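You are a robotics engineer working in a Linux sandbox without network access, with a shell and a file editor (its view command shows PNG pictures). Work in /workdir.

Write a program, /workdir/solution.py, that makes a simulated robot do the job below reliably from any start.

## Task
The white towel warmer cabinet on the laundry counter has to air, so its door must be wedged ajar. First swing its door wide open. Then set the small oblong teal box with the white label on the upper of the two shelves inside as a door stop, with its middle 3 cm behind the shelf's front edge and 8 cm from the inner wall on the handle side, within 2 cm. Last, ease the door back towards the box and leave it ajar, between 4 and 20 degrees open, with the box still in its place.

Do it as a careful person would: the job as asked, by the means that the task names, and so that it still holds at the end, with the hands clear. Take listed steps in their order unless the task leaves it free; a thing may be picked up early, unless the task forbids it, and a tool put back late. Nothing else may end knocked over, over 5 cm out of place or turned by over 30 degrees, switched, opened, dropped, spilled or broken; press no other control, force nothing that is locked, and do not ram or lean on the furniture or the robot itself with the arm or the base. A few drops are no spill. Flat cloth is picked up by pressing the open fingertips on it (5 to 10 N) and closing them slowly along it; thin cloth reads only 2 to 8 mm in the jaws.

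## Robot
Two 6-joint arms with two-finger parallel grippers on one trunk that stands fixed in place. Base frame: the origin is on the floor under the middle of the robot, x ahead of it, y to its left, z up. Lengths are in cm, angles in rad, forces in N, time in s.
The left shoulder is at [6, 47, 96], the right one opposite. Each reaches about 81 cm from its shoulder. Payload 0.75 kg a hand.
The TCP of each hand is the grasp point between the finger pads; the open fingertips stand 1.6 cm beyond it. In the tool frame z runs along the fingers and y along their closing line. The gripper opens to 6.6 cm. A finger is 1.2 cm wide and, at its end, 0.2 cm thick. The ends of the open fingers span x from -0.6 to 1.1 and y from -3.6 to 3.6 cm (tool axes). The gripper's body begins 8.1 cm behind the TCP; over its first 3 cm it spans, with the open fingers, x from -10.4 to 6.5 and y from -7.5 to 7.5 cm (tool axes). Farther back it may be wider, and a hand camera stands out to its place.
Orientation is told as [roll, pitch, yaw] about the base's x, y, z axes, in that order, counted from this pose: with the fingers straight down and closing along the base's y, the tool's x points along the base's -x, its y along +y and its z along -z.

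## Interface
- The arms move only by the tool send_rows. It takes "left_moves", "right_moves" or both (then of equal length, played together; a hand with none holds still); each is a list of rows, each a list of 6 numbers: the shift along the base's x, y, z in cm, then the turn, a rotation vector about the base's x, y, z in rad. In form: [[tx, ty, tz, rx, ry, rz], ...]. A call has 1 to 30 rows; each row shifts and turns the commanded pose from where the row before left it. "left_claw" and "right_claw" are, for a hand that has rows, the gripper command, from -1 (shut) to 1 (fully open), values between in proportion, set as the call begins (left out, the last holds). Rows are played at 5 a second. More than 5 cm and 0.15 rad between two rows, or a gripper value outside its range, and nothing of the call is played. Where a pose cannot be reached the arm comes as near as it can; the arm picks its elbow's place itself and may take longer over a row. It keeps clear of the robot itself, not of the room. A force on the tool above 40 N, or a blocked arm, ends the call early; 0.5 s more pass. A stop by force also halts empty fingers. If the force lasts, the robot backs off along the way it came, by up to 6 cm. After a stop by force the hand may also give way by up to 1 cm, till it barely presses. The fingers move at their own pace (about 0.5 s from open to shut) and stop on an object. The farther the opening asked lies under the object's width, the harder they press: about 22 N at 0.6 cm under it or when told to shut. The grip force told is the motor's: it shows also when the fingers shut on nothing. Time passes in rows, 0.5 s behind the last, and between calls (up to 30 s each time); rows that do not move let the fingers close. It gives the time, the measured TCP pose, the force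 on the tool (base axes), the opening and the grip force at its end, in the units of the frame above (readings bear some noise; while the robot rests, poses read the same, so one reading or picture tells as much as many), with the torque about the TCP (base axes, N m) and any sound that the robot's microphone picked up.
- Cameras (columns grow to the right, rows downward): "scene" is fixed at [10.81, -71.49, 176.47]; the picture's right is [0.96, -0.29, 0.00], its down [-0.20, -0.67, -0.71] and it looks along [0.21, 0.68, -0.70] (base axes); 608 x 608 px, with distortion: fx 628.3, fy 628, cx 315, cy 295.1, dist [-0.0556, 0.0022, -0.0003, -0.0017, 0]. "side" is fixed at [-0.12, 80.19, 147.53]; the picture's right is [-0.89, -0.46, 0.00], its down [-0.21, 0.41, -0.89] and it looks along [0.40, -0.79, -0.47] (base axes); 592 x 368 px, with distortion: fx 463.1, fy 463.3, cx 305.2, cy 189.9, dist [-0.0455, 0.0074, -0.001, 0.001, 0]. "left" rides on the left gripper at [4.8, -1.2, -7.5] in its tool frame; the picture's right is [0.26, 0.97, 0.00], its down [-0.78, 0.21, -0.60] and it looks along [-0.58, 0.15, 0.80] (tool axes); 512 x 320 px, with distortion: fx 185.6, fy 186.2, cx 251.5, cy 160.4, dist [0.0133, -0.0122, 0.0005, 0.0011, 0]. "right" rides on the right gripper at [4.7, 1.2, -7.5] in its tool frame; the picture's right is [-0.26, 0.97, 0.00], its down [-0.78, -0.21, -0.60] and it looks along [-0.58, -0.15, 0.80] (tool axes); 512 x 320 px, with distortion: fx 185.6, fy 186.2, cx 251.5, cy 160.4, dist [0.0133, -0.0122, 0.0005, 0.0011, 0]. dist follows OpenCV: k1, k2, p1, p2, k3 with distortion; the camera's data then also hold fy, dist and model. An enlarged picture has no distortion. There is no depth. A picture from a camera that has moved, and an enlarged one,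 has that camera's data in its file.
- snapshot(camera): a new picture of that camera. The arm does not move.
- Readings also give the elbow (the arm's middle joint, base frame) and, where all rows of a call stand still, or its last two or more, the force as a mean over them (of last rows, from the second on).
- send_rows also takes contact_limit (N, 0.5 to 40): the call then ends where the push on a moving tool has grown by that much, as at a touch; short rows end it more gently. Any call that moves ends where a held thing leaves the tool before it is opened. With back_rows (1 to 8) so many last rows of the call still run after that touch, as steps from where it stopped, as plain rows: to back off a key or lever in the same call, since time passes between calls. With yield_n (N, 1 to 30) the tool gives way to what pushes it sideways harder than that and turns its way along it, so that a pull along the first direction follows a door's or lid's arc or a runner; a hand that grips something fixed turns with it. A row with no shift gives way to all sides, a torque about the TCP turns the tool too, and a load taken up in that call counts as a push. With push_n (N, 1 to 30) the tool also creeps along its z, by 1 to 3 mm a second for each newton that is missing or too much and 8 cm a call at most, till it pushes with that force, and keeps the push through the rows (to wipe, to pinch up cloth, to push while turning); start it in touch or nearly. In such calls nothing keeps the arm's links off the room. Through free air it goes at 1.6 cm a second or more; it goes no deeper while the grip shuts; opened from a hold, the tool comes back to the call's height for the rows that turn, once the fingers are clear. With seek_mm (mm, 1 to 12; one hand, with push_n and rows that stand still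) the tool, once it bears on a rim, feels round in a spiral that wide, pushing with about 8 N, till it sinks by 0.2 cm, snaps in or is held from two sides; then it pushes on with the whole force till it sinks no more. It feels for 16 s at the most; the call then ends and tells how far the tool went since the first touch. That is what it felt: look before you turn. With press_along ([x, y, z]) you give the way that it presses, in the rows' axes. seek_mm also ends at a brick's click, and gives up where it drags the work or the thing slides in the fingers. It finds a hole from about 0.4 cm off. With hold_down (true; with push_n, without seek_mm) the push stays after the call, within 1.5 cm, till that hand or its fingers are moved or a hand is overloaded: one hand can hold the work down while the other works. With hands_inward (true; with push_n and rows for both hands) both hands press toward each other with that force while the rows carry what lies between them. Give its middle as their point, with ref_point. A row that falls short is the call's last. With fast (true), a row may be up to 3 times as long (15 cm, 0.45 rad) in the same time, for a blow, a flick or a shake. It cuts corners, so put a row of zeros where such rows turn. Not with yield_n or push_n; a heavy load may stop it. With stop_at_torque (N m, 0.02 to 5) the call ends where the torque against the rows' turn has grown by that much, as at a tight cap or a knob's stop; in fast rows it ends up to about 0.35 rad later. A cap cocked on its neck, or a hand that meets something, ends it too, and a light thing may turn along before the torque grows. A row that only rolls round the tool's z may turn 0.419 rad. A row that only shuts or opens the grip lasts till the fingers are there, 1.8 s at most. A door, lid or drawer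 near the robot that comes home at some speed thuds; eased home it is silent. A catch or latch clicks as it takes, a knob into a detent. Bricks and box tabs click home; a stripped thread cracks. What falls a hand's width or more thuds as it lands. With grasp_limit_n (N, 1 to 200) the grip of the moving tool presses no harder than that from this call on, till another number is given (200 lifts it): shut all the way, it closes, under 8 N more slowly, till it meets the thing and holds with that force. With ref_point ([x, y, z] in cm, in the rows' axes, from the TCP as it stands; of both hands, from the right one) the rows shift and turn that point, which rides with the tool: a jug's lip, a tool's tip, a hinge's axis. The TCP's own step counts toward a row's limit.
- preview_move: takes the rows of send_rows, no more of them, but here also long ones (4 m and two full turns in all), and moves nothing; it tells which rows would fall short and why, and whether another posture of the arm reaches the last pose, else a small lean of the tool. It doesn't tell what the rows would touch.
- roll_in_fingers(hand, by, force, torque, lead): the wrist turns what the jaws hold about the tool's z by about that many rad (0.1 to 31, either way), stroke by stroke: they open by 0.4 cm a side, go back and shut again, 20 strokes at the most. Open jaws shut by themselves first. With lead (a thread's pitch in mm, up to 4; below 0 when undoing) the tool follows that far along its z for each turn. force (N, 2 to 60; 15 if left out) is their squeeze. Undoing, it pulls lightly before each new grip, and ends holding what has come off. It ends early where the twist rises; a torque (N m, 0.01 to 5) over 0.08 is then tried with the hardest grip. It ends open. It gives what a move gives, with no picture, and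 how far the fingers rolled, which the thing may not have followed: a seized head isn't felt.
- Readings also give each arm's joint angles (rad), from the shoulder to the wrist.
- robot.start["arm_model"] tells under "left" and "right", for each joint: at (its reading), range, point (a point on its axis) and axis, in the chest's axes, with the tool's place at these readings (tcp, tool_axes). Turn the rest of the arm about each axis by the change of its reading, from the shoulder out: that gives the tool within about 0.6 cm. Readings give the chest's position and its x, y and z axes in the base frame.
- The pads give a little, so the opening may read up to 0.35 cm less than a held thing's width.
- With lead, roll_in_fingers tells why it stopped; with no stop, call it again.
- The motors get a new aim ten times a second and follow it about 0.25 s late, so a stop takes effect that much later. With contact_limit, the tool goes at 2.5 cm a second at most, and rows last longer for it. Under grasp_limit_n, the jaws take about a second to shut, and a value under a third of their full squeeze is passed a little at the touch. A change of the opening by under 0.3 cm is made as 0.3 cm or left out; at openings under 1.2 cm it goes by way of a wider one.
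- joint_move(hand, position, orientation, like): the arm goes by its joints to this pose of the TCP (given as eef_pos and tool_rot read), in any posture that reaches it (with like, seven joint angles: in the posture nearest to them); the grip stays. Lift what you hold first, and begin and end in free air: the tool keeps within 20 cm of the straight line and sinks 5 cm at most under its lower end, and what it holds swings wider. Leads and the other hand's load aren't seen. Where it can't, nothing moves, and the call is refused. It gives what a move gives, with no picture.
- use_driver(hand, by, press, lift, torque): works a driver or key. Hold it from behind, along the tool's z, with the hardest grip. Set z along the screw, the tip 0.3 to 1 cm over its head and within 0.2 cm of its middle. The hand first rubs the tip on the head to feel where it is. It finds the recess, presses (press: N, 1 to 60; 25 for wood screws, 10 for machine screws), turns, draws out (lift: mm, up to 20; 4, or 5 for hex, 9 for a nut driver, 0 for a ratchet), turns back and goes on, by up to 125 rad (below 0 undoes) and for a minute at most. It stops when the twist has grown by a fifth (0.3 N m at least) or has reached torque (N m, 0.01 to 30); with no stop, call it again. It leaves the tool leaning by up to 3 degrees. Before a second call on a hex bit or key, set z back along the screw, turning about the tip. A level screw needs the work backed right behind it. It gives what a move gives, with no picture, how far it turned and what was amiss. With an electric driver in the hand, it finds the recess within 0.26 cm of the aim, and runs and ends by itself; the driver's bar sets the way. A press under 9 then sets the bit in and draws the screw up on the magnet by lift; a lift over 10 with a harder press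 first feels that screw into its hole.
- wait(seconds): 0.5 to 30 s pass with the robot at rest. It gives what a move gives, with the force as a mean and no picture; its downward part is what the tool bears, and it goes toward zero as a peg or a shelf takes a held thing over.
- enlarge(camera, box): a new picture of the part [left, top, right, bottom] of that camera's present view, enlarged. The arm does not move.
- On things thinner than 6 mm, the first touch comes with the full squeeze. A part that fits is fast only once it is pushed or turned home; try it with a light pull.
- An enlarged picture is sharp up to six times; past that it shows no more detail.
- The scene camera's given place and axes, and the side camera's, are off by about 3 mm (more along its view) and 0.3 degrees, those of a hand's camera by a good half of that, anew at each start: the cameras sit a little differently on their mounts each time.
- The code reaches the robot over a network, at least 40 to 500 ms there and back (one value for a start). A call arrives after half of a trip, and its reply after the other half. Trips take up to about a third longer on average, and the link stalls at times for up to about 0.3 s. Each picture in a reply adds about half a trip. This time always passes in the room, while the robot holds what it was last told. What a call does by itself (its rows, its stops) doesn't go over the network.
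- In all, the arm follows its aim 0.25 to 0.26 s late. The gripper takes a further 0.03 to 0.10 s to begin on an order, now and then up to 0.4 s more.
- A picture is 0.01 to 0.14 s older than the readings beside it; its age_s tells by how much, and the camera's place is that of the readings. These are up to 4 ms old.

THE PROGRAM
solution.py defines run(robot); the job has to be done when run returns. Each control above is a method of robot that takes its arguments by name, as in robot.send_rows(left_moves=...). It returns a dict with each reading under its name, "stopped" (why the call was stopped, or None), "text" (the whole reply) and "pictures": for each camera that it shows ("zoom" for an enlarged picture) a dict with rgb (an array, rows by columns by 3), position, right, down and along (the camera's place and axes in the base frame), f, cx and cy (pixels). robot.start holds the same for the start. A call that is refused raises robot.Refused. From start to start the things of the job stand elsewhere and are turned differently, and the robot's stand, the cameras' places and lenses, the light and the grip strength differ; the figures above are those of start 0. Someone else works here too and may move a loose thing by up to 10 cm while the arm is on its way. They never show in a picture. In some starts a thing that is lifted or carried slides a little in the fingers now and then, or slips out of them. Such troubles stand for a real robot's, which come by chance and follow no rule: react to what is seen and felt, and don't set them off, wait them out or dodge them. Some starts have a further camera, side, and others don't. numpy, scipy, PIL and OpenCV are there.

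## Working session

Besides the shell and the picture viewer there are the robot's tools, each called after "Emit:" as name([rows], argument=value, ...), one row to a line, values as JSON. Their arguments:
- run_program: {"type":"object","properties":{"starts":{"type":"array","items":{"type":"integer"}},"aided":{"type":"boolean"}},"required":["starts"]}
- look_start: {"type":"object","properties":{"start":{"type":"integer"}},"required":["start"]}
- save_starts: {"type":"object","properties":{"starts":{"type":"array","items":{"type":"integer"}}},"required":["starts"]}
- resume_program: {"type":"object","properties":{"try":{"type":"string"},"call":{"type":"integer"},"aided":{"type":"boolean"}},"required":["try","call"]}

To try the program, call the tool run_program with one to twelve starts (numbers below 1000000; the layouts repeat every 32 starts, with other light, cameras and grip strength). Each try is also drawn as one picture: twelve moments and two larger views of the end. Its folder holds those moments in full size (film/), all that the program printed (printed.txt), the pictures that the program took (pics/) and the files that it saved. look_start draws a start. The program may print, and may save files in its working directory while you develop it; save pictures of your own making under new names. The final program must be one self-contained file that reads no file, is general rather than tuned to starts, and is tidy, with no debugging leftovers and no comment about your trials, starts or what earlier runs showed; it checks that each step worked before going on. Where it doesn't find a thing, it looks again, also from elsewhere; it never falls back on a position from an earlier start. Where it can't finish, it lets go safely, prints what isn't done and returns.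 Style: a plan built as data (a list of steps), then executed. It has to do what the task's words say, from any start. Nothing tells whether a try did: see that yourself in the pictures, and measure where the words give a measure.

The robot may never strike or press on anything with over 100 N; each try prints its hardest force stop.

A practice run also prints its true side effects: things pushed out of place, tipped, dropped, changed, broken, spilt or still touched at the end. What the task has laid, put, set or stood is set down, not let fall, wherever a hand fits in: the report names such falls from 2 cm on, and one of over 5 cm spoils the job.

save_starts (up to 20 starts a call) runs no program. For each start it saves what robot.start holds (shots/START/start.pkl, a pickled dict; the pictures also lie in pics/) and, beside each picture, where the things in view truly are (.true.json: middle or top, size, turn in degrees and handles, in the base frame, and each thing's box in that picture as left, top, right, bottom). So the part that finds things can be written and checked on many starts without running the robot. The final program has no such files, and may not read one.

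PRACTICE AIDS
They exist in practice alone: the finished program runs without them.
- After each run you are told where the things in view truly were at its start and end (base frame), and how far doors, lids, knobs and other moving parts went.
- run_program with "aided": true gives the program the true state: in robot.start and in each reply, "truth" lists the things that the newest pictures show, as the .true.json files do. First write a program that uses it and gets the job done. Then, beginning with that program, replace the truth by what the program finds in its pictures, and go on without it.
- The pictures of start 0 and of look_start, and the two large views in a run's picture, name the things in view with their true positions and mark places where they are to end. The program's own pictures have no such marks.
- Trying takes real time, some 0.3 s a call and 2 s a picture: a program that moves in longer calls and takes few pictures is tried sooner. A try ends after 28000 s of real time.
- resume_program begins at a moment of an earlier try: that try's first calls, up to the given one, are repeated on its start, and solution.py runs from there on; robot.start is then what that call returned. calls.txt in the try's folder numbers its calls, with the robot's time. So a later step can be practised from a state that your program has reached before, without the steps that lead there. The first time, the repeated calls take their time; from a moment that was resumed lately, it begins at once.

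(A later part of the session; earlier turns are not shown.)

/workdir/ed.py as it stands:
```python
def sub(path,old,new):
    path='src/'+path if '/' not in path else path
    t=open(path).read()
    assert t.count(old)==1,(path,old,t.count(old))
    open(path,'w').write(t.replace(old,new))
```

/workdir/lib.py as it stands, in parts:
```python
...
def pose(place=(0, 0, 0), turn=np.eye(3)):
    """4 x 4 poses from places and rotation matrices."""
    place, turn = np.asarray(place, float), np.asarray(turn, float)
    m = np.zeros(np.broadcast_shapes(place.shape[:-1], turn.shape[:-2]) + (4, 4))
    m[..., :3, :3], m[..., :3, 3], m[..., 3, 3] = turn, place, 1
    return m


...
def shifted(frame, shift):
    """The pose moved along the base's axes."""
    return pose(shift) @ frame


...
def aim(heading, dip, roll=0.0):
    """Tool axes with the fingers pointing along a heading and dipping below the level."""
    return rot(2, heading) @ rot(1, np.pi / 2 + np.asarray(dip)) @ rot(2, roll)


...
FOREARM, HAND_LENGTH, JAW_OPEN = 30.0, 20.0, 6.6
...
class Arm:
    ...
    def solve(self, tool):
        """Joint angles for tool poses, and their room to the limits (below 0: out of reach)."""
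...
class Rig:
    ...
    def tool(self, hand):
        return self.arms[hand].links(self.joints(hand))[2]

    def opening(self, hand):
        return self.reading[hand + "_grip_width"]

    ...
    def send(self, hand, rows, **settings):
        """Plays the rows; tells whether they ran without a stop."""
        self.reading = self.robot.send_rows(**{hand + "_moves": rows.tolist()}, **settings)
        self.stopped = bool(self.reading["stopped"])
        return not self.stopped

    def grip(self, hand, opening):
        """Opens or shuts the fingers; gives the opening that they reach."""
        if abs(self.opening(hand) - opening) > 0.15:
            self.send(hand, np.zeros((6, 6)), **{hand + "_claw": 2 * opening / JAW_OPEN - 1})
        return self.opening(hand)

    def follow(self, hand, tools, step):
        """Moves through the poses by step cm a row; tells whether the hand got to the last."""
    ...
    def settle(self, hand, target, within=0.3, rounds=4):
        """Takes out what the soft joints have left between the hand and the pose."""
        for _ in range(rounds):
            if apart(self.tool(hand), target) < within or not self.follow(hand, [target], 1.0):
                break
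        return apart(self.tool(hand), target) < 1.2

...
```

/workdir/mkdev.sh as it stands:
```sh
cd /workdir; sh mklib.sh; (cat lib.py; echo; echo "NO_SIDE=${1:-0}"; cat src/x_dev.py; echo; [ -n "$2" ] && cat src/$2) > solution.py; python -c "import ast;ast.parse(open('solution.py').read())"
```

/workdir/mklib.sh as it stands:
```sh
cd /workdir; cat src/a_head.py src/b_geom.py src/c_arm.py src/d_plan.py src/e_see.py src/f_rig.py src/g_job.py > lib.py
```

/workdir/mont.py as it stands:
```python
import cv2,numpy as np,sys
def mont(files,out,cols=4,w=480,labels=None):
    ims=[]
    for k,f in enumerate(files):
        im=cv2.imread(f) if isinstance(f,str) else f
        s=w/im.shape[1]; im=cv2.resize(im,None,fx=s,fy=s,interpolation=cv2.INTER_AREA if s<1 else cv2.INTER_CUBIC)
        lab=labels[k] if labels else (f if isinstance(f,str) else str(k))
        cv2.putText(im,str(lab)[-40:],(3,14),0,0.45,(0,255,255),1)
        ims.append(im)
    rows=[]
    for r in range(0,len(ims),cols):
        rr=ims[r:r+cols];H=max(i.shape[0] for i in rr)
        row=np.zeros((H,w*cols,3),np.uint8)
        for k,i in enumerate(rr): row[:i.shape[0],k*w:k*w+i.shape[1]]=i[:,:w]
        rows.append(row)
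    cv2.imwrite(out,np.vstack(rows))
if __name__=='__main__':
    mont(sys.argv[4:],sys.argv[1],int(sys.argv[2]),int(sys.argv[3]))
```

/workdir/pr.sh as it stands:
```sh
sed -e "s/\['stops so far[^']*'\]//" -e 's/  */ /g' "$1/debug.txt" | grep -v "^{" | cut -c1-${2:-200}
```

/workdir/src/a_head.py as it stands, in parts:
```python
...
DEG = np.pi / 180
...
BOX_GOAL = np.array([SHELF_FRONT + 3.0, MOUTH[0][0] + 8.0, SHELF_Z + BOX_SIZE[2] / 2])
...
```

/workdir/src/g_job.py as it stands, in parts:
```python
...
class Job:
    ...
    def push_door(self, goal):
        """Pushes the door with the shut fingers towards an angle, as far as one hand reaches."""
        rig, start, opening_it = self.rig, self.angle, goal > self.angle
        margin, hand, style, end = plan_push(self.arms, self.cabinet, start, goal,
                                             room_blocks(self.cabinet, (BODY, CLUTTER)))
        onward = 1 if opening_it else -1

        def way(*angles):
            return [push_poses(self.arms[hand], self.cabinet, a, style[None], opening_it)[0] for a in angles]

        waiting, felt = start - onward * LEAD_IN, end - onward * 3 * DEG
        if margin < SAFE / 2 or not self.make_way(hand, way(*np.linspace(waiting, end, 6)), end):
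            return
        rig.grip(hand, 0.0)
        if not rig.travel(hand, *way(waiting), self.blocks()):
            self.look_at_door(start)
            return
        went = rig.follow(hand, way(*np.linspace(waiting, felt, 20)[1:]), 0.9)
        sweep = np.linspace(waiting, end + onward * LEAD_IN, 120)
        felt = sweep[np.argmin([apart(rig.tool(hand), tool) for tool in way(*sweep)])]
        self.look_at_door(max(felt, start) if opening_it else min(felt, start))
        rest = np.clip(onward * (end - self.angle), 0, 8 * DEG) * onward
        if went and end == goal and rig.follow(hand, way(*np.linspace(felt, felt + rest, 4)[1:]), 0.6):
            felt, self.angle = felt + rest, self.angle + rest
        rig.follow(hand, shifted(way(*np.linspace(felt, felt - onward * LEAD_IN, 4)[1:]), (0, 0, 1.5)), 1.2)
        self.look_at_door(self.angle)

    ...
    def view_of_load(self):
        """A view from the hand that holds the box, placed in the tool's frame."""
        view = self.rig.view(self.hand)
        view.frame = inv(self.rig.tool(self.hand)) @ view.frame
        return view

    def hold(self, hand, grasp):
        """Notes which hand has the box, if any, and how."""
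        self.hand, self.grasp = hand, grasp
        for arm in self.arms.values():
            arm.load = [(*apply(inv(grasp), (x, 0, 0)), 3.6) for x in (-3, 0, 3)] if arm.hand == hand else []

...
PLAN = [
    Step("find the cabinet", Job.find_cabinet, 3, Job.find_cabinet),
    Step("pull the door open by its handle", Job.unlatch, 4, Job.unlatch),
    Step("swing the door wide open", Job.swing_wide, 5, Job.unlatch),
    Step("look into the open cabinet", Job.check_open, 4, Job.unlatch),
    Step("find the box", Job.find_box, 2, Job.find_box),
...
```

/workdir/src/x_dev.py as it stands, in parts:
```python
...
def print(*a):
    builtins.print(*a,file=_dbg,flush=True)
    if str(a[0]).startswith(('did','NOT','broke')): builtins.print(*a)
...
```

```bash
cd /workdir; sh pr.sh runs/024_start2033 230 | sed -n '/done: look into/,/done: check the box/p'
```

```text
done: look into the open cabinet
 door #37 96.0 lead 66 expected 96.0 true 96.2
 search box #37 (array([ 48.25, -31. , 83.74]), 1, 0) merit 304 ([48.1, -31.7, 83.7], -90.0, 0)
done: find the box
 plan pick 1.9 right [-3.6 -0. -0.2] dip 35
 #38 t80 r 12 [ 32. -32.4 93.3] F [ 8 12 -4] w 6.59 0.1 [ 1. -0.3 2.7 -1.5 0.7 2.2] 
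 look #39 [ 0.29 -0.42 0.06] [-0.4 0.5 -0.2] merit 77
 box #39 [ 48.95 -30.22 83.36] yaw -0.2 pitch -0.1 merit 91 traced 0.98 ([48.1, -31.7, 83.7], -90.0, 0)
 #40 t84 r 8 [ 36.5 -31. 88.2] F [-9 -8 5] w 6.59 0.0 [ 0.8 0. 2.6 -2. 0.7 2.6] 
 look #41 [ 0.46 -0.3 0.1 ] [0.1 0.9 0.2] merit 56
 box #41 [ 49.39 -30.81 84.14] yaw 1.7 pitch 1.0 merit 36 traced 0.41 ([57.3, -31.6, 83.7], -90.0, 0)
 #42 t87 r 5 [ 32.7 -31.3 91.4] F [ 9 11 -6] w 6.59 0.1 [ 1. -0.2 2.7 -1.6 0.7 2.3] 
did not work: pick up the box
 door #44 96.0 lead 70 expected 96.0 true 96.2
 search box #44 (array([ 57.49, -30.83, 83.71]), 0, -1) merit 302 ([57.3, -31.6, 83.7], -90.0, 0)
done: find the box
 plan pick 2.1 right [-3. 0. 0.6] dip 35
 #45 t92 r 4 [ 41.3 -31.7 92.6] F [-12 -6 2] w 6.59 0.0 [ 0.7 -0.1 2.5 -1.8 0.5 2.2] 
 look #46 [ 0.18 -0.27 0.05] [0.1 0.4 0.1] merit 82
 box #46 [ 58.3 -30.32 83.3 ] yaw 0.2 pitch -0.1 merit 88 traced 0.99 ([57.3, -31.6, 83.7], -90.0, 0)
 #47 t96 r 7 [ 46.3 -30.4 89.2] F [-12 -6 4] w 6.59 0.1 [ 0.6 0.2 2.3 -2. 0.5 2.4] 
 look #48 [ 0.43 -0.17 0.22] [-0.1 0.6 -0. ] merit 56
 box #48 [ 58.09 -30.33 83.32] yaw 0.4 pitch -0.3 merit 85 traced 1.00 ([57.3, -31.6, 83.7], -90.0, 0)
 #49 t99 r 3 [ 48.5 -30.6 87.5] F [-11 -6 5] w 6.59 0.0 [ 0.5 0.3 2.3 -2.1 0.5 2.5] 
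 look #50 [-0.48 -0.35 0.02] [-0.3 -0.4 0. ] merit 48
 box #50 [ 57.96 -30.34 83.49] yaw 0.3 pitch -0.2 merit 80 traced 1.00 ([57.3, -31.6, 83.7], -90.0, 0)
 #51 t102 r 6 [ 51.2 -30.8 85.8] F [-12 -6 6] w 6.59 0.0 [ 0.5 0.4 2.2 -2.2 0.5 2.6] 
 #52 t104 r 6 [ 53.8 -30.7 84. ] F [-13 -4 5] w 6.59 0.0 [ 0.5 0.5 2.1 -2.3 0.5 2.6] 
 #53 t106 r 6 [ 53.9 -30.6 84. ] F [-8 -3 6] w 5.51 30.1 [ 0.5 0.5 2.1 -2.3 0.5 2.6] 
 held #54 [-2.86 -0. 0.64] dip 34.7 -> [ 57.92 -30.26 83.47] yaw 0.3 pitch -0.2 merit 27 ([57.4, -31.4, 83.8], -91.0, 0)
 #55 t108 r 5 [ 53.5 -30.8 86. ] F [ -3 0 -11] w 5.51 30.0 [ 0.5 0.4 2.1 -2.1 0.4 2.4] 
 held #56 [-2.86 -0. 0.67] dip 35.3 -> [ 57.53 -30.53 85.31] yaw 0.1 pitch 1.5 merit 53 ([57.0, -31.7, 85.6], -91.0, 2)
done: pick up the box
 #57 t113 r 14 [ 55.8 -15.4 108.4] F [-14 -15 -7] w 5.51 29.8 [ 0.8 0.3 1.3 -0.9 0.8 1.2] 
 held #58 [-2.82 -0. 0.73] dip 33.9 -> [ 59.45 -14.97 107.27] yaw 0.1 pitch -0.9 merit 45 ([59.1, -16.1, 107.6], -91.0, 2)
 #59 t115 r 2 [ 55.4 -15.3 107.3] F [4 4 5] w 5.51 30.1 [ 0.8 0.3 1.4 -0.9 0.8 1.2] 
 #60 t118 r 14 [ 68.3 -15.2 106.5] F [-28 -20 -11] w 5.51 30.2 [ 0.6 0.8 0.6 -0.6 0.9 0.8] 
 held #61 [-2.87 -0. 0.66] dip 34.2 -> [ 71.84 -14.61 105.4 ] yaw 0.9 pitch 0.2 merit 46 ([71.5, -15.8, 105.7], -90.0, 1)
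 #62 t120 r 1 [ 68.6 -15.6 107. ] F [-29 -20 -10] w 5.51 29.8 [ 0.6 0.8 0.5 -0.6 1. 0.8] 
 #63 t122 r 2 [ 68.9 -15.4 104.4] F [28 21 9] w 5.55 29.6 [ 0.6 0.8 0.6 -0.6 0.9 0.8] 
 held #64 [-2.81 -0. 0.75] dip 33.7 -> [ 72.46 -14.89 103.23] yaw 0.0 pitch 1.0 merit 42 ([72.1, -16.0, 103.6], -91.0, 0)
 #65 t124 r 2 [ 68.8 -15.6 104.4] F [31 23 5] w 5.51 30.0 [ 0.6 0.8 0.6 -0.7 0.9 0.8] 
 #66 t124 r 2 [ 68.8 -15.6 104.4] F [-16 -12 -6] w 5.51 30.0 [ 0.6 0.8 0.6 -0.6 0.9 0.8] ['stopped in row 1 (right hand): the force on the tool passed its limit at 40 N (the readings are from after the stop); the commanded pose is
 #67 t128 r 16 [ 55.5 -15.2 106. ] F [18 15 0] w 5.51 30.2 [ 0.8 0.4 1.4 -0.9 0.8 1.2] 
 held #68 [-2.8 0. 0.73] dip 34.4 -> [ 59.08 -14.76 104.82] yaw 0.3 pitch 1.6 merit 46 ([58.7, -16.0, 105.2], -91.0, 1)
 #69 t133 r 12 [ 46.7 -28.8 90.1] F [ 9 6 -4] w 5.51 29.8 [ 0.6 0.2 2.3 -1.9 0.5 2.4] 
 held #70 [-2.82 0. 0.66] dip 36.9 -> [ 50.73 -28.57 89.68] yaw -0.1 pitch -3.2 merit 52 ([50.2, -29.7, 89.9], -91.0, 3)
 #71 t135 r 2 [ 47. -28.9 89. ] F [-12 -7 2] w 5.51 30.3 [ 0.6 0.2 2.3 -1.9 0.5 2.3] 
 #72 t136 r 1 [ 47.4 -28.6 88.4] F [-12 -8 2] w 5.51 30.4 [ 0.6 0.2 2.2 -1.9 0.5 2.3] 
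 #73 t137 r 4 [ 47.6 -28.4 85.5] F [-2 -3 6] w 5.51 29.3 [ 0.6 0.3 2.2 -2. 0.5 2.5] 
 held #74 [-2.82 -0. 0.72] dip 36.2 -> [ 51.59 -28.11 84.84] yaw -0.0 pitch 0.7 merit 53 ([51.1, -29.3, 85.1], -91.0, 1)
 #75 t139 r 2 [ 47.4 -28.4 84.2] F [4 1 4] w 5.51 29.9 [ 0.6 0.4 2.3 -2.1 0.5 2.6] 
 #76 t142 r 6 [ 47.4 -28.4 84.2] F [ 2 0 -1] w 6.59 0.0 [ 0.6 0.4 2.3 -2.1 0.6 2.6] 
 #77 t144 r 9 [ 40.2 -28.6 88.6] F [10 8 -9] w 6.59 0.1 [ 0.8 0.1 2.4 -1.8 0.6 2.3] 
did not work: set the box on the upper shelf
 door #79 96.0 lead 59 expected 96.0 true 96.2
 search box #79 (array([ 51.11, -28.43, 83.7 ]), -1, -1) merit 297 ([50.9, -29.2, 83.7], -92.0, 0)
done: find the box
 plan pick 2.1 right [-3.6 -0. -0.2] dip 35
 #80 t149 r 3 [ 35.2 -28.5 92. ] F [10 10 -7] w 6.59 0.1 [ 1. -0.1 2.5 -1.6 0.7 2.3] 
 look #81 [-0.31 -0.49 0.07] [-0.3 -0.4 0.2] merit 80
 box #81 [ 51.78 -27.94 83.31] yaw -1.0 pitch 0.1 merit 87 traced 1.00 ([50.9, -29.2, 83.7], -92.0, 0)
 #82 t153 r 7 [ 39.4 -28.3 88.6] F [-10 -8 4] w 6.59 0.0 [ 0.8 0.1 2.5 -1.8 0.7 2.5] 
 look #83 [-0.07 -0.34 0.25] [ 0.6 -0.8 0.5] merit 53
 box #83 [ 51.69 -27.97 83.46] yaw -0.9 pitch -0.1 merit 79 traced 0.99 ([50.9, -29.2, 83.7], -92.0, 0)
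 #84 t156 r 4 [ 42.2 -28. 86.4] F [-11 -8 5] w 6.59 0.0 [ 0.8 0.2 2.4 -2. 0.6 2.6] 
 look #85 [ 0.41 -0.11 0.34] [-0. 1. -0.1] merit 49
 box #85 [ 51.67 -27.98 83.45] yaw -0.7 pitch -0.1 merit 64 traced 0.99 ([50.9, -29.2, 83.7], -92.0, 0)
 #86 t159 r 5 [ 44.5 -28.2 84.8] F [-10 -6 6] w 6.59 0.0 [ 0.7 0.3 2.3 -2.1 0.6 2.6] 
 #87 t161 r 5 [ 46.9 -28.2 83.1] F [-11 -5 6] w 6.59 0.1 [ 0.6 0.4 2.3 -2.1 0.6 2.7] 
 #88 t163 r 6 [ 47. -28.2 83.1] F [-9 -7 7] w 5.55 29.7 [ 0.6 0.4 2.3 -2.1 0.6 2.7] 
 held #89 [-3.4 -0. -0.26] dip 34.9 -> [ 51.57 -28. 83.55] yaw -1.0 pitch -0.1 merit 26 ([51.1, -29.1, 83.8], -93.0, 0)
 #90 t165 r 5 [ 46.8 -28.3 85.4] F [ 0 1 -12] w 5.55 29.8 [ 0.6 0.3 2.3 -2. 0.6 2.5] 
 held #91 [-3.39 0. -0.26] dip 35.3 -> [ 51.3 -28.15 85.74] yaw -1.2 pitch 1.0 merit 54 ([50.8, -29.3, 85.9], -93.0, 1)
done: pick up the box
 #92 t170 r 13 [ 55.2 -15.5 106.9] F [-14 -14 -6] w 5.55 29.6 [ 0.7 0.3 1.4 -0.8 0.7 1.1] 
 held #93 [-3.43 -0. -0.27] dip 35.1 -> [ 59.34 -14.84 106.94] yaw 5.4 pitch -0.7 merit 51 ([59.0, -16.0, 107.1], -86.0, 1)
 #94 t172 r 2 [ 54.9 -15.5 106.3] F [1 0 3] w 5.55 29.9 [ 0.7 0.3 1.5 -0.9 0.7 1.1] 
 #95 t176 r 14 [ 67.7 -15.8 105.2] F [-27 -17 -9] w 5.55 29.6 [ 0.6 0.7 0.8 -0.6 0.8 0.7] 
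 held #96 [-3.41 -0. -0.28] dip 35.4 -> [ 71.82 -15.03 104.98] yaw 5.5 pitch 0.3 merit 42 ([71.5, -16.1, 105.3], -86.0, 1)
 #97 t177 r 1 [ 68.1 -15.6 106.1] F [-29 -18 -10] w 5.55 30.3 [ 0.6 0.7 0.7 -0.5 0.8 0.7] 
 #98 t178 r 2 [ 68.4 -15.7 104. ] F [15 10 5] w 5.55 30.4 [ 0.6 0.8 0.8 -0.6 0.8 0.7] 
 held #99 [-3.34 -0. -0.2 ] dip 35.4 -> [ 72.36 -14.91 103.71] yaw 5.1 pitch 0.4 merit 42 ([72.1, -16.1, 103.9], -86.0, 1)
 #100 t180 r 1 [ 68.4 -15.8 103.6] F [29 20 6] w 5.55 29.1 [ 0.6 0.8 0.8 -0.6 0.8 0.7] 
 #101 t182 r 2 [ 68.3 -15.8 103.6] F [ 5 4 -6] w 5.55 30.3 [ 0.6 0.7 0.8 -0.6 0.8 0.7] 
 #102 t182 r 1 [ 68.2 -15.9 104. ] F [16 9 -2] w 5.55 29.9 [ 0.6 0.7 0.8 -0.6 0.8 0.7] 
 #103 t183 r 1 [ 68.2 -15.7 104.9] F [26 18 2] w 5.55 29.9 [ 0.6 0.7 0.8 -0.6 0.8 0.7] 
 #104 t184 r 2 [ 68.1 -15.9 103.6] F [31 21 2] w 5.55 30.2 [ 0.6 0.7 0.8 -0.6 0.8 0.8] 
 #105 t186 r 6 [ 68.1 -16. 103.9] F [16 12 -1] w 6.59 0.1 [ 0.6 0.7 0.8 -0.6 0.8 0.8] 
 #106 t189 r 10 [ 61.1 -16.4 110. ] F [21 14 4] w 6.59 0.0 [ 0.6 0.4 1.1 -0.7 0.8 0.8] 
done: set the box on the upper shelf
done: have the door wide open
 #107 t191 r 6 [ 48.2 -15.3 110.8] F [14 15 4] w 6.59 0.0 [ 0.9 0.2 1.5 -0.8 1. 1.2] 
 look #108 [ 0.21 -0.05 0.04] [-0.5 -0.2 -0.2] merit 100
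 box #108 [ 71.64 -15.31 103.46] yaw 2.6 pitch 0.9 merit 68 traced 1.00 ([71.9, -16.4, 103.5], -87.0, 0)
done: check the box's place
```

```bash
cd /workdir; cat show.py; python show.py runs/025_start2038 63 65 67 71 73 76
```

```text
"""show.py run n1 n2 ... : overlays of logged fits"""
import sys,pickle
from vis import *
def load(run): return pickle.load(open(run.rstrip('/')+'/log.pkl','rb'))
def ev(e):
    pic=dict(e['pic']);pic['rgb']=cv2.imdecode(pic['rgb'],1)
    return mkview(pic,e['reading'],e['cam'])
if __name__=='__main__':
    L=load(sys.argv[1]);ns=[int(a) for a in sys.argv[2:] if a.isdigit()];raw='raw' in sys.argv
    ims=[];labs=[]
    for e in L:
        if e['n'] in ns:
            v,g=ev(e);sc=2 if e['cam'] in HANDS else 1.6
            im=draw(v,[],sc,not raw)
            if not raw:
                for kind,vf,fr,a,m in e['fits']:
                    v.frame=vf
                    for f,mk in (cabitems(v,fr,a) if kind=='cab' else boxitems(v,fr)):
                        uv,ok=v.project(apply(f,mk[:,:3]))
                        for p,c in zip(uv[ok],mk[ok,6]):
                            if c in(-1,10): cv2.circle(im,tuple((((p+.5)*sc-.5)*16).astype(int)),16,COL[int(c)] if kind=='cab' else (0,255,255),-1,cv2.LINE_AA,4)
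            ims.append(im);labs.append('#%d %s '%(e['n'],e['cam'])+' '.join('%s%.0f'%(f[0][0],f[4]) for f in e['fits']))
    c=1 if len(ims)==1 else 2 if len(ims)<=6 else 3
    mont(ims,'v/show.png',c,{1:1024,2:900,3:640}[c],labs)
```

View /workdir/v/show.png

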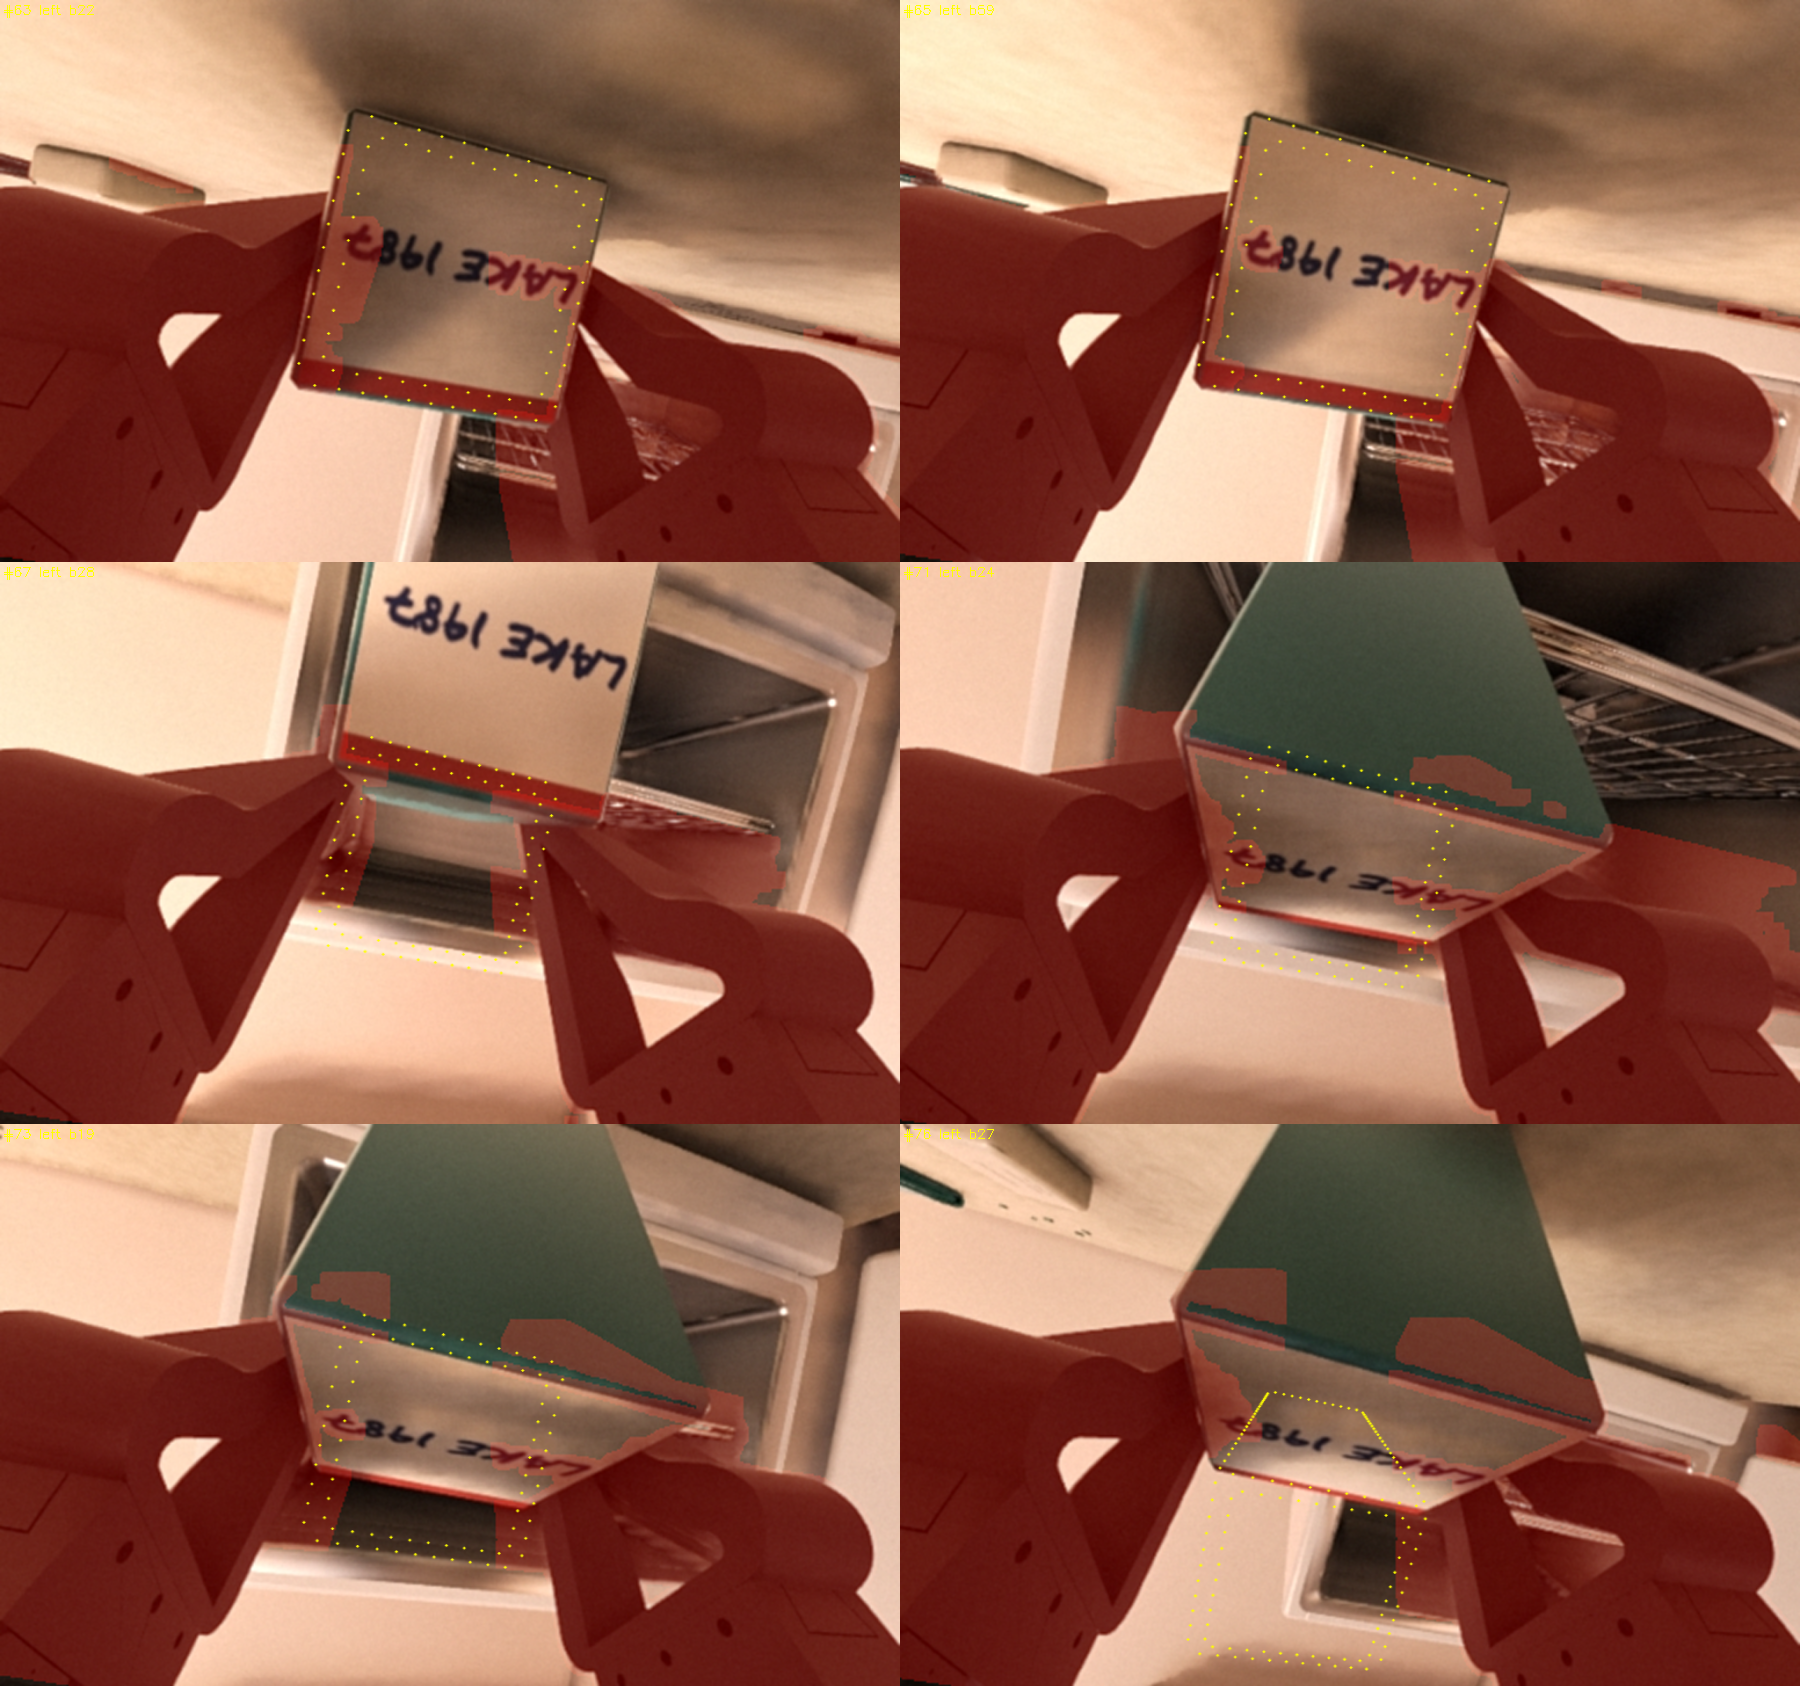

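```bash
cd /workdir; sh pr.sh runs/025_start2038 210 | sed -n '1,/done: swing the door/p'; python rstat.py runs/024_start* runs/025_start*; cat vis.py
```

```text
 cabinet [60.73 44.82] -0.47 merit 175 lead 175 [59.9, 44.8, 98.0]
done: find the cabinet
 #3 t6 l 10 [ 43.6 6.9 113.2] F [-11 18 -9] w 6.6 0.1 [ 1. 0.4 1. -0.7 1.4 1. ] 
 look #4 [-0.44 -0.7 -0.27] [ 1.3 -1.3 -2.7] merit 120
 #5 t8 l 5 [ 48.5 7.4 109.8] F [-9 12 -4] w 6.6 0.0 [ 0.9 0.5 0.9 -0.6 1.3 1. ] 
 look #6 [-0.48 0.19 0.32] [-0.2 -0.5 -0.6] merit 85
 #7 t10 l 4 [ 52. 7.4 106. ] F [-15 17 -6] w 6.6 0.1 [ 0.9 0.6 0.9 -0.6 1.2 1. ] 
 look #8 [0.08 0.15 0.71] [-0.1 1. -0. ] merit 69
 #9 t12 l 3 [ 54.7 7.4 103.5] F [-16 18 -6] w 6.6 0.0 [ 0.9 0.7 0.8 -0.6 1.2 1. ] 
 #10 t14 l 4 [ 57.1 7.4 101.1] F [-19 19 -4] w 6.6 0.0 [ 0.8 0.7 0.8 -0.6 1.1 1. ] 
 #11 t16 l 6 [ 57.1 7.1 101. ] F [-4 4 0] w 0.75 25.9 [ 0.8 0.7 0.8 -0.6 1.1 1. ] 
 #12 t19 l 11 [ 52.1 7.9 101. ] F [ 8 -10 5] w 0.75 26.1 [ 0.9 0.5 1.2 -0.6 0.9 1. ] 
 #13 t22 l 15 [ 36.3 15.5 100.9] F [ 6 -13 2] w 0.75 25.9 [ 0.9 -0.1 2.1 -0.5 0.5 0.7] 
 #14 t26 l 15 [ 24.8 29.1 100.9] F [ 6 -11 -4] w 0.75 26.2 [ 0.4 -0.7 2.5 0.7 0.9 -1. ] 
 #15 t28 l 6 [ 25.1 29.3 101.6] F [ 4 -2 -2] w 6.56 0.1 [ 0.4 -0.7 2.5 0.7 0.9 -1. ] 
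 #16 t30 l 8 [ 23. 33.6 106.6] F [ 3 -4 -7] w 6.56 0.0 [ 0.1 -0.9 2.4 0.7 1.2 -1.1] 
 door #18 62.5 lead 23 expected 60.5 true 61.6
done: pull the door open by its handle
 plan push 3.5 left [ 39. 111.5 0.6] [ 50. 90. -90.] 96
 #19 t35 l 6 [ 23. 33.6 106.8] F [ 5 -3 -3] w 0.0 18.3 [ 0.1 -0.9 2.4 0.7 1.2 -1.1] 
 #20 t39 l 16 [ 27.6 26.5 122.1] F [ -5 5 -12] w 0.0 18.4 [ 0.5 -0.4 1.6 0.4 1.5 1. ] 
 #21 t43 l 15 [ 31.4 19.4 112.2] F [-3 5 -2] w 0.0 18.6 [0.8 0.1 1.2 0. 1.8 2.5] 
 #22 t46 l 15 [ 24.5 29.7 111.4] F [ 8 -8 6] w 0.0 18.3 [ 0.7 -0.3 1.7 0. 1.8 2.3] 
 #23 t50 l 15 [ 21.5 42.7 111.7] F [ 8 -3 7] w 0.0 18.6 [ 0.3 -0.6 1.9 0. 1.9 1.8] 
 door #25 90.0 lead 37 expected 92.6 true 94.0
 #26 t53 l 7 [ 21.3 46.7 111.8] F [ 9 -2 7] w 0.0 18.1 [-0. -0.6 1.9 0. 1.9 1.6] 
 #27 t55 l 5 [ 20.8 42.3 113.3] F [-6 4 -8] w 0.0 18.7 [ 0.3 -0.6 1.9 0. 1.9 1.9] 
 door #29 98.0 lead 19 expected 96.0 true 100.6
done: swing the door wide open
024_start2028 side cab ('338', '338') doorlead 73.0 derr 0.7 look 46 box [55, 64] sb 278 held [22, 48, 48] F 34 #54 r4.0>96 l3.3>24 r4.0>11 cpu 52
024_start2029 side cab ('306', '306') doorlead 51.0 derr 0.3 look 53 box [68, 69] sb 286 held [26, 46, 49] F 31 #52 r4.0>96 l3.5>37 r3.5>11 cpu 51
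024_start2030 side cab ('344', '344') doorlead 74.0 derr 0.5 look 39 box [24, 66] sb 196 held [25, 43, 46] F 34 #61 r4.0>96 l3.5>31 r3.6>11 cpu 63
024_start2031 side cab ('293', '293') doorlead 57.0 derr 0.6 look 51 box [62, 64] sb 113 held [26, 40, 44] F 35 #16 r4.0>96 l3.2>24 r4.0>11 cpu 50
024_start2032 side cab ('295', '295') doorlead 64.0 derr 0.7 look 51 box [63, 65] sb 224 held [27, 49, 51] F 27 #16 r4.0>96 l3.4>24 r3.8>11 cpu 51
024_start2033 side cab ('382', '382') doorlead 59.0 derr 0.2 look 48 box [36, 64] sb 297 held [26, 27, 42] F 39 #65 r4.0>96 l3.5>57 r3.5>11 cpu 66
024_start2034 side cab ('319', '319') doorlead 75.0 derr 0.5 look 46 box [63, 64] sb 217 held [25, 50, 51] F 31 #16 r4.0>96 l3.4>24 r4.0>11 cpu 47
024_start2035 side cab ('317', '317') doorlead 63.0 derr 0.6 look 44 box [63, 64] sb 241 held [26, 52, 52] F 31 #59 r4.0>96 l3.5>31 l3.2>11 cpu 47
024_start2036 side cab ('306', '306') doorlead 84.0 derr 0.2 look 40 box [62, 67] sb 187 held [25, 53, 54] F 28 #55 r4.0>96 l3.4>24 r4.0>11 cpu 49
024_start2037 side cab ('335', '335') doorlead 75.0 derr 0.7 look 46 box [62, 63] sb 222 held [25, 46, 48] F 28 #53 r4.0>96 l3.5>50 r3.5>11 cpu 49
025_start2038 side cab ('175', '175') doorlead 19.0 derr 4.0 look 62 box [41, 42] sb 177 held [19, 22, 23] F 27 #10 l3.5>96 l2.6>11 cpu 68
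025_start2039 side cab ('240', '240') doorlead 67.0 derr 0.5 look 42 box [35, 67] sb 161 held [23, 44, 45] F 35 #61 r4.0>96 l3.4>24 r4.0>11 cpu 58
025_start2040 side cab ('346', '346') doorlead 81.0 derr 0.5 look 46 box [64, 68] sb 243 held [23, 48, 49] F 29 #59 r4.0>96 l3.5>24 r4.0>11 cpu 57
025_start2041 side cab ('328', '328') doorlead 67.0 derr 0.2 look 46 box [59, 66] sb 223 held [26, 47, 49] F 31 #16 r4.0>96 l3.4>24 r4.0>11 cpu 50
025_start2042 side cab ('303', '303') doorlead 63.0 derr 0.5 look 56 box [41, 42] sb 91 held [26, 43, 48] F 31 #55 r4.0>96 l3.5>44 r3.5>11 cpu 50
025_start2043 side cab ('308', '308') doorlead 71.0 derr 0.3 look 50 box [65, 67] sb 153 held [24, 49, 51] F 30 #54 r4.0>96 l3.3>24 r4.0>11 cpu 52
025_start2044 side cab ('318', '318') doorlead 32.0 derr 1.2 look 46 box [33, 60] sb 253 held [23, 48, 50] F 34 #64 r4.0>96 l3.4>24 r4.0>11 cpu 57
025_start2045 side cab ('424', '424') doorlead 73.0 derr 0.6 look 71 box [17, 65] sb 204 held [23, 51, 52] F 30 #53 l3.5>96 l2.1>11 cpu 57
025_start2046 side cab ('306', '306') doorlead 61.0 derr 0.8 look 48 box [66, 66] sb 157 held [27, 45, 46] F 31 #16 r4.0>96 l3.4>24 r4.0>11 cpu 49
025_start2047 side cab ('164', '62') doorlead 54.0 derr 1.4 look 71 box [58, 68] sb 150 held [23, 52, 55] F 29 #73 l3.5>96 l2.5>11 cpu 38
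from lib import *
import dev,pickle
from mont import mont
COL={-1:(0,255,0),0:(0,255,0),8:(255,128,0),9:(0,255,255),10:(255,0,255),11:(255,255,255),12:(255,0,0),13:(0,0,255)}
def yaw_of(f): return np.arctan2(f[1,0],f[0,0])
class FakeRobot:
    def __init__(s,start): s.start=start
def mkview(pic,reading,cam,arm_model=None):
    st=dict(reading);st['pictures']={}
    if 'arm_model' not in st: st['arm_model']=S0['arm_model']
    g=Rig(FakeRobot(st));v=View(pic)
    if cam in HANDS: v.hide_fingers(g.tool(cam),g.opening(cam))
    for h in HANDS:
        if h!=cam:
            m,r=g.arms[h].balls(g.joints(h),g.opening(h));v.hide_balls(m[0],r)
    return v,g
S0=dev.load(0)[0]
def draw(v,items,sc=1,hid=True):
    im=v.picture['rgb'][:,:,::-1].copy()
    if hid: im[v.hidden>0,2]+=((255-im[v.hidden>0,2])*.3).astype(np.uint8)
    im=cv2.resize(im,None,fx=sc,fy=sc,interpolation=cv2.INTER_CUBIC)
    for fr,mk in items:
        uv,ok=v.project(apply(fr,mk[:,:3]))
        for p,c in zip(uv[ok],mk[ok,6]): cv2.circle(im,tuple((((p+.5)*sc-.5)*16).astype(int)),16,COL[int(c)],-1,cv2.LINE_AA,4)
    return im
def cabitems(v,cab,a):
    eye=apply(inv(cab),v.frame[:3,3]);return [(cab,body_marks(eye,a)),(door_frame(cab,a),door_marks(eye,a))]
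def boxitems(v,b): return [(b,box_marks(apply(inv(b),v.frame[:3,3])))]
def boxerr(b,t):
    return np.r_[b[:3,3]-t['centre'],wrap(2*(yaw_of(b)-(t['yaw']+90)*DEG))/2/DEG,np.arcsin(b[2,0])/DEG]
```

```bash
cd /workdir; ls runs | cut -c1-3 | uniq -c | tr '\n' ' '; echo; grep -l "left the tool" runs/*/debug.txt; for f in runs/0{1,2}*/debug.txt; do awk -v f=$f '/held #/{m=$0; sub(/.*merit /,"",m); split(m,a," "); if(prev && a[1]<38 && prevheld) print f, $0; prevheld=1} /plan pick/{prevheld=0} {prev=1}' $f; done | cut -c1-190
```

```text
      1 003       1 004       2 005       1 006       1 007       1 008       2 009       1 010       1 011       1 012       1 013       1 014       1 015       4 016       8 017       8 018      12 019      10 021       6 022      12 023      10 024      10 025 
runs/016_start26/debug.txt
runs/017_start5/debug.txt
runs/018_start13/debug.txt
runs/025_start2038/debug.txt
runs/022_start0/debug.txt   held #56 [-2.34  0.   -2.37] dip 39.9 -> [ 64.91  14.42 109.18] yaw 0.1 pitch -9.7 merit 23 ([65.3, 13.9, 103.5], -97.0, 0)
runs/022_start0/debug.txt   held #58 [-7.   -0.   -2.19] dip 40.4 -> [ 57.51  14.02 107.  ] yaw -0.1 pitch -8.6 merit 21 ([53.7, 13.9, 101.4], -91.0, 18)
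runs/022_start0/debug.txt   held #60 [-8.88 -0.    1.84] dip 41.3 -> [47.42  1.73 85.98] yaw 0.0 pitch -2.1 merit 18 ([40.9, 1.4, 84.7], -91.0, 10)
runs/022_start0/debug.txt   held #65 [-10.2   -0.     3.65] dip 41.8 -> [47.36  0.49 85.6 ] yaw -0.3 pitch -1.3 merit 26 ([39.4, 0.3, 86.2], -92.0, 8)
runs/025_start2038/debug.txt   held #67 [-4.99 -0.   -1.01] dip 32.9 -> [ 56.22  13.15 106.5 ] yaw -0.4 pitch -0.4 merit 28 ([53.6, 13.0, 102.3], -91.0, 1)
runs/025_start2038/debug.txt   held #71 [-4.88  0.   -1.28] dip 33.8 -> [ 65.98  13.22 110.29] yaw -2.1 pitch -4.4 merit 24 ([61.1, 13.4, 105.4], -92.0, 51)
runs/025_start2038/debug.txt   held #73 [-4.33 -0.   -1.52] dip 33.5 -> [ 56.23  14.83 102.77] yaw 1.2 pitch 2.3 merit 19 ([51.3, 14.7, 98.1], -89.0, 58)
runs/025_start2038/debug.txt   held #76 [-4.19  0.   -5.18] dip 24.5 -> [47.39  0.48 95.36] yaw -1.5 pitch 5.0 merit 27 ([42.8, 0.2, 87.0], -91.0, 52)
```

```bash
cd /workdir; python - <<'E'
from ed import sub
sub('g_job.py',"rest = np.clip(onward * (end - self.angle), 0, 8 * DEG) * onward","rest = np.clip(onward * (end - self.angle), 0, 5 * DEG) * onward")
E
cat > src/x_held.py <<'E'
def hook(spy,J):
    import os
    rnd=np.random.default_rng(int.from_bytes(os.urandom(4),'big'))
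    out=[]
    def rec(s,tag):
        v=s.view_of_load()
        out.append(dict(tag=tag,n=spy.n,pic=dict(v.picture,rgb=cv2.imencode('.png',v.picture['rgb'])[1]),frame=v.frame,hidden=np.packbits(v.hidden),marks=s.marks,grasp=s.grasp,tool=s.rig.tool(s.hand),truth=spy.truth.get('slide box'),w=s.rig.opening(s.hand)))
        print('REC',tag,spy.n,spy.truth.get('slide box')['centre'],spy.truth.get('slide box')['tilt'],s.rig.opening(s.hand))
    def place(s):
        rig,h=s.rig,s.hand;box=s.box;cur=s.grasp
        rec(s,'ref')
        for k in range(7):
            rig.follow(h,[box@cur],1.0)
            rig.grip(h,JAW_OPEN)
            t=spy.truth.get('slide box')
            along,up,dip=s.grasp[0,3]+rnd.uniform(-1.6,2.0),rnd.uniform(-0.2,3.0),np.arctan2(-s.grasp[2,2],s.grasp[0,2])+rnd.choice([0,0,rnd.uniform(0,35)])*DEG
            cur=pose((along,0,up),aim(0,dip))
            if s.arms[h].solve(box@cur)[1]<0.05: cur=pose((along,0,up),s.grasp[:3,:3])
            rig.follow(h,[box@cur],1.0);rig.settle(h,box@cur)
            if abs(rig.grip(h,0.0)-5.55)>0.5: continue
            swing=k>=4
            rig.follow(h,[shifted(box@cur,(0,0,rnd.uniform(3,6.5) if swing else 4))],1.0)
            if swing:
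                rig.send(h,np.zeros((8,6)),grasp_limit_n=2);rig.send(h,np.zeros((6,6)),grasp_limit_n=200)
            rec(s,'low%d'%k)
            if abs(rig.opening(h)-5.55)>0.5: break
            high=s.cabinet@pose(BOX_GOAL+(-17,0,rnd.uniform(0,4)))@s.grasp
            rig.follow(h,[shifted(box@cur,(0,0,10)),high],2.5);rec(s,'high%d'%k)
            rig.follow(h,[shifted(box@cur,(0,0,10))],2.5)
            if abs(rig.opening(h)-5.55)>0.5: break
        rig.follow(h,[box@cur],1.0);rig.grip(h,JAW_OPEN);s.hold(None,None)
        pickle.dump(out,open('held.pkl','wb'))
        return True
    PLAN[6]=PLAN[6]._replace(act=place);del PLAN[7:]
E
sh mkdev.sh 0 x_held.py
```

```text
(no output)
```

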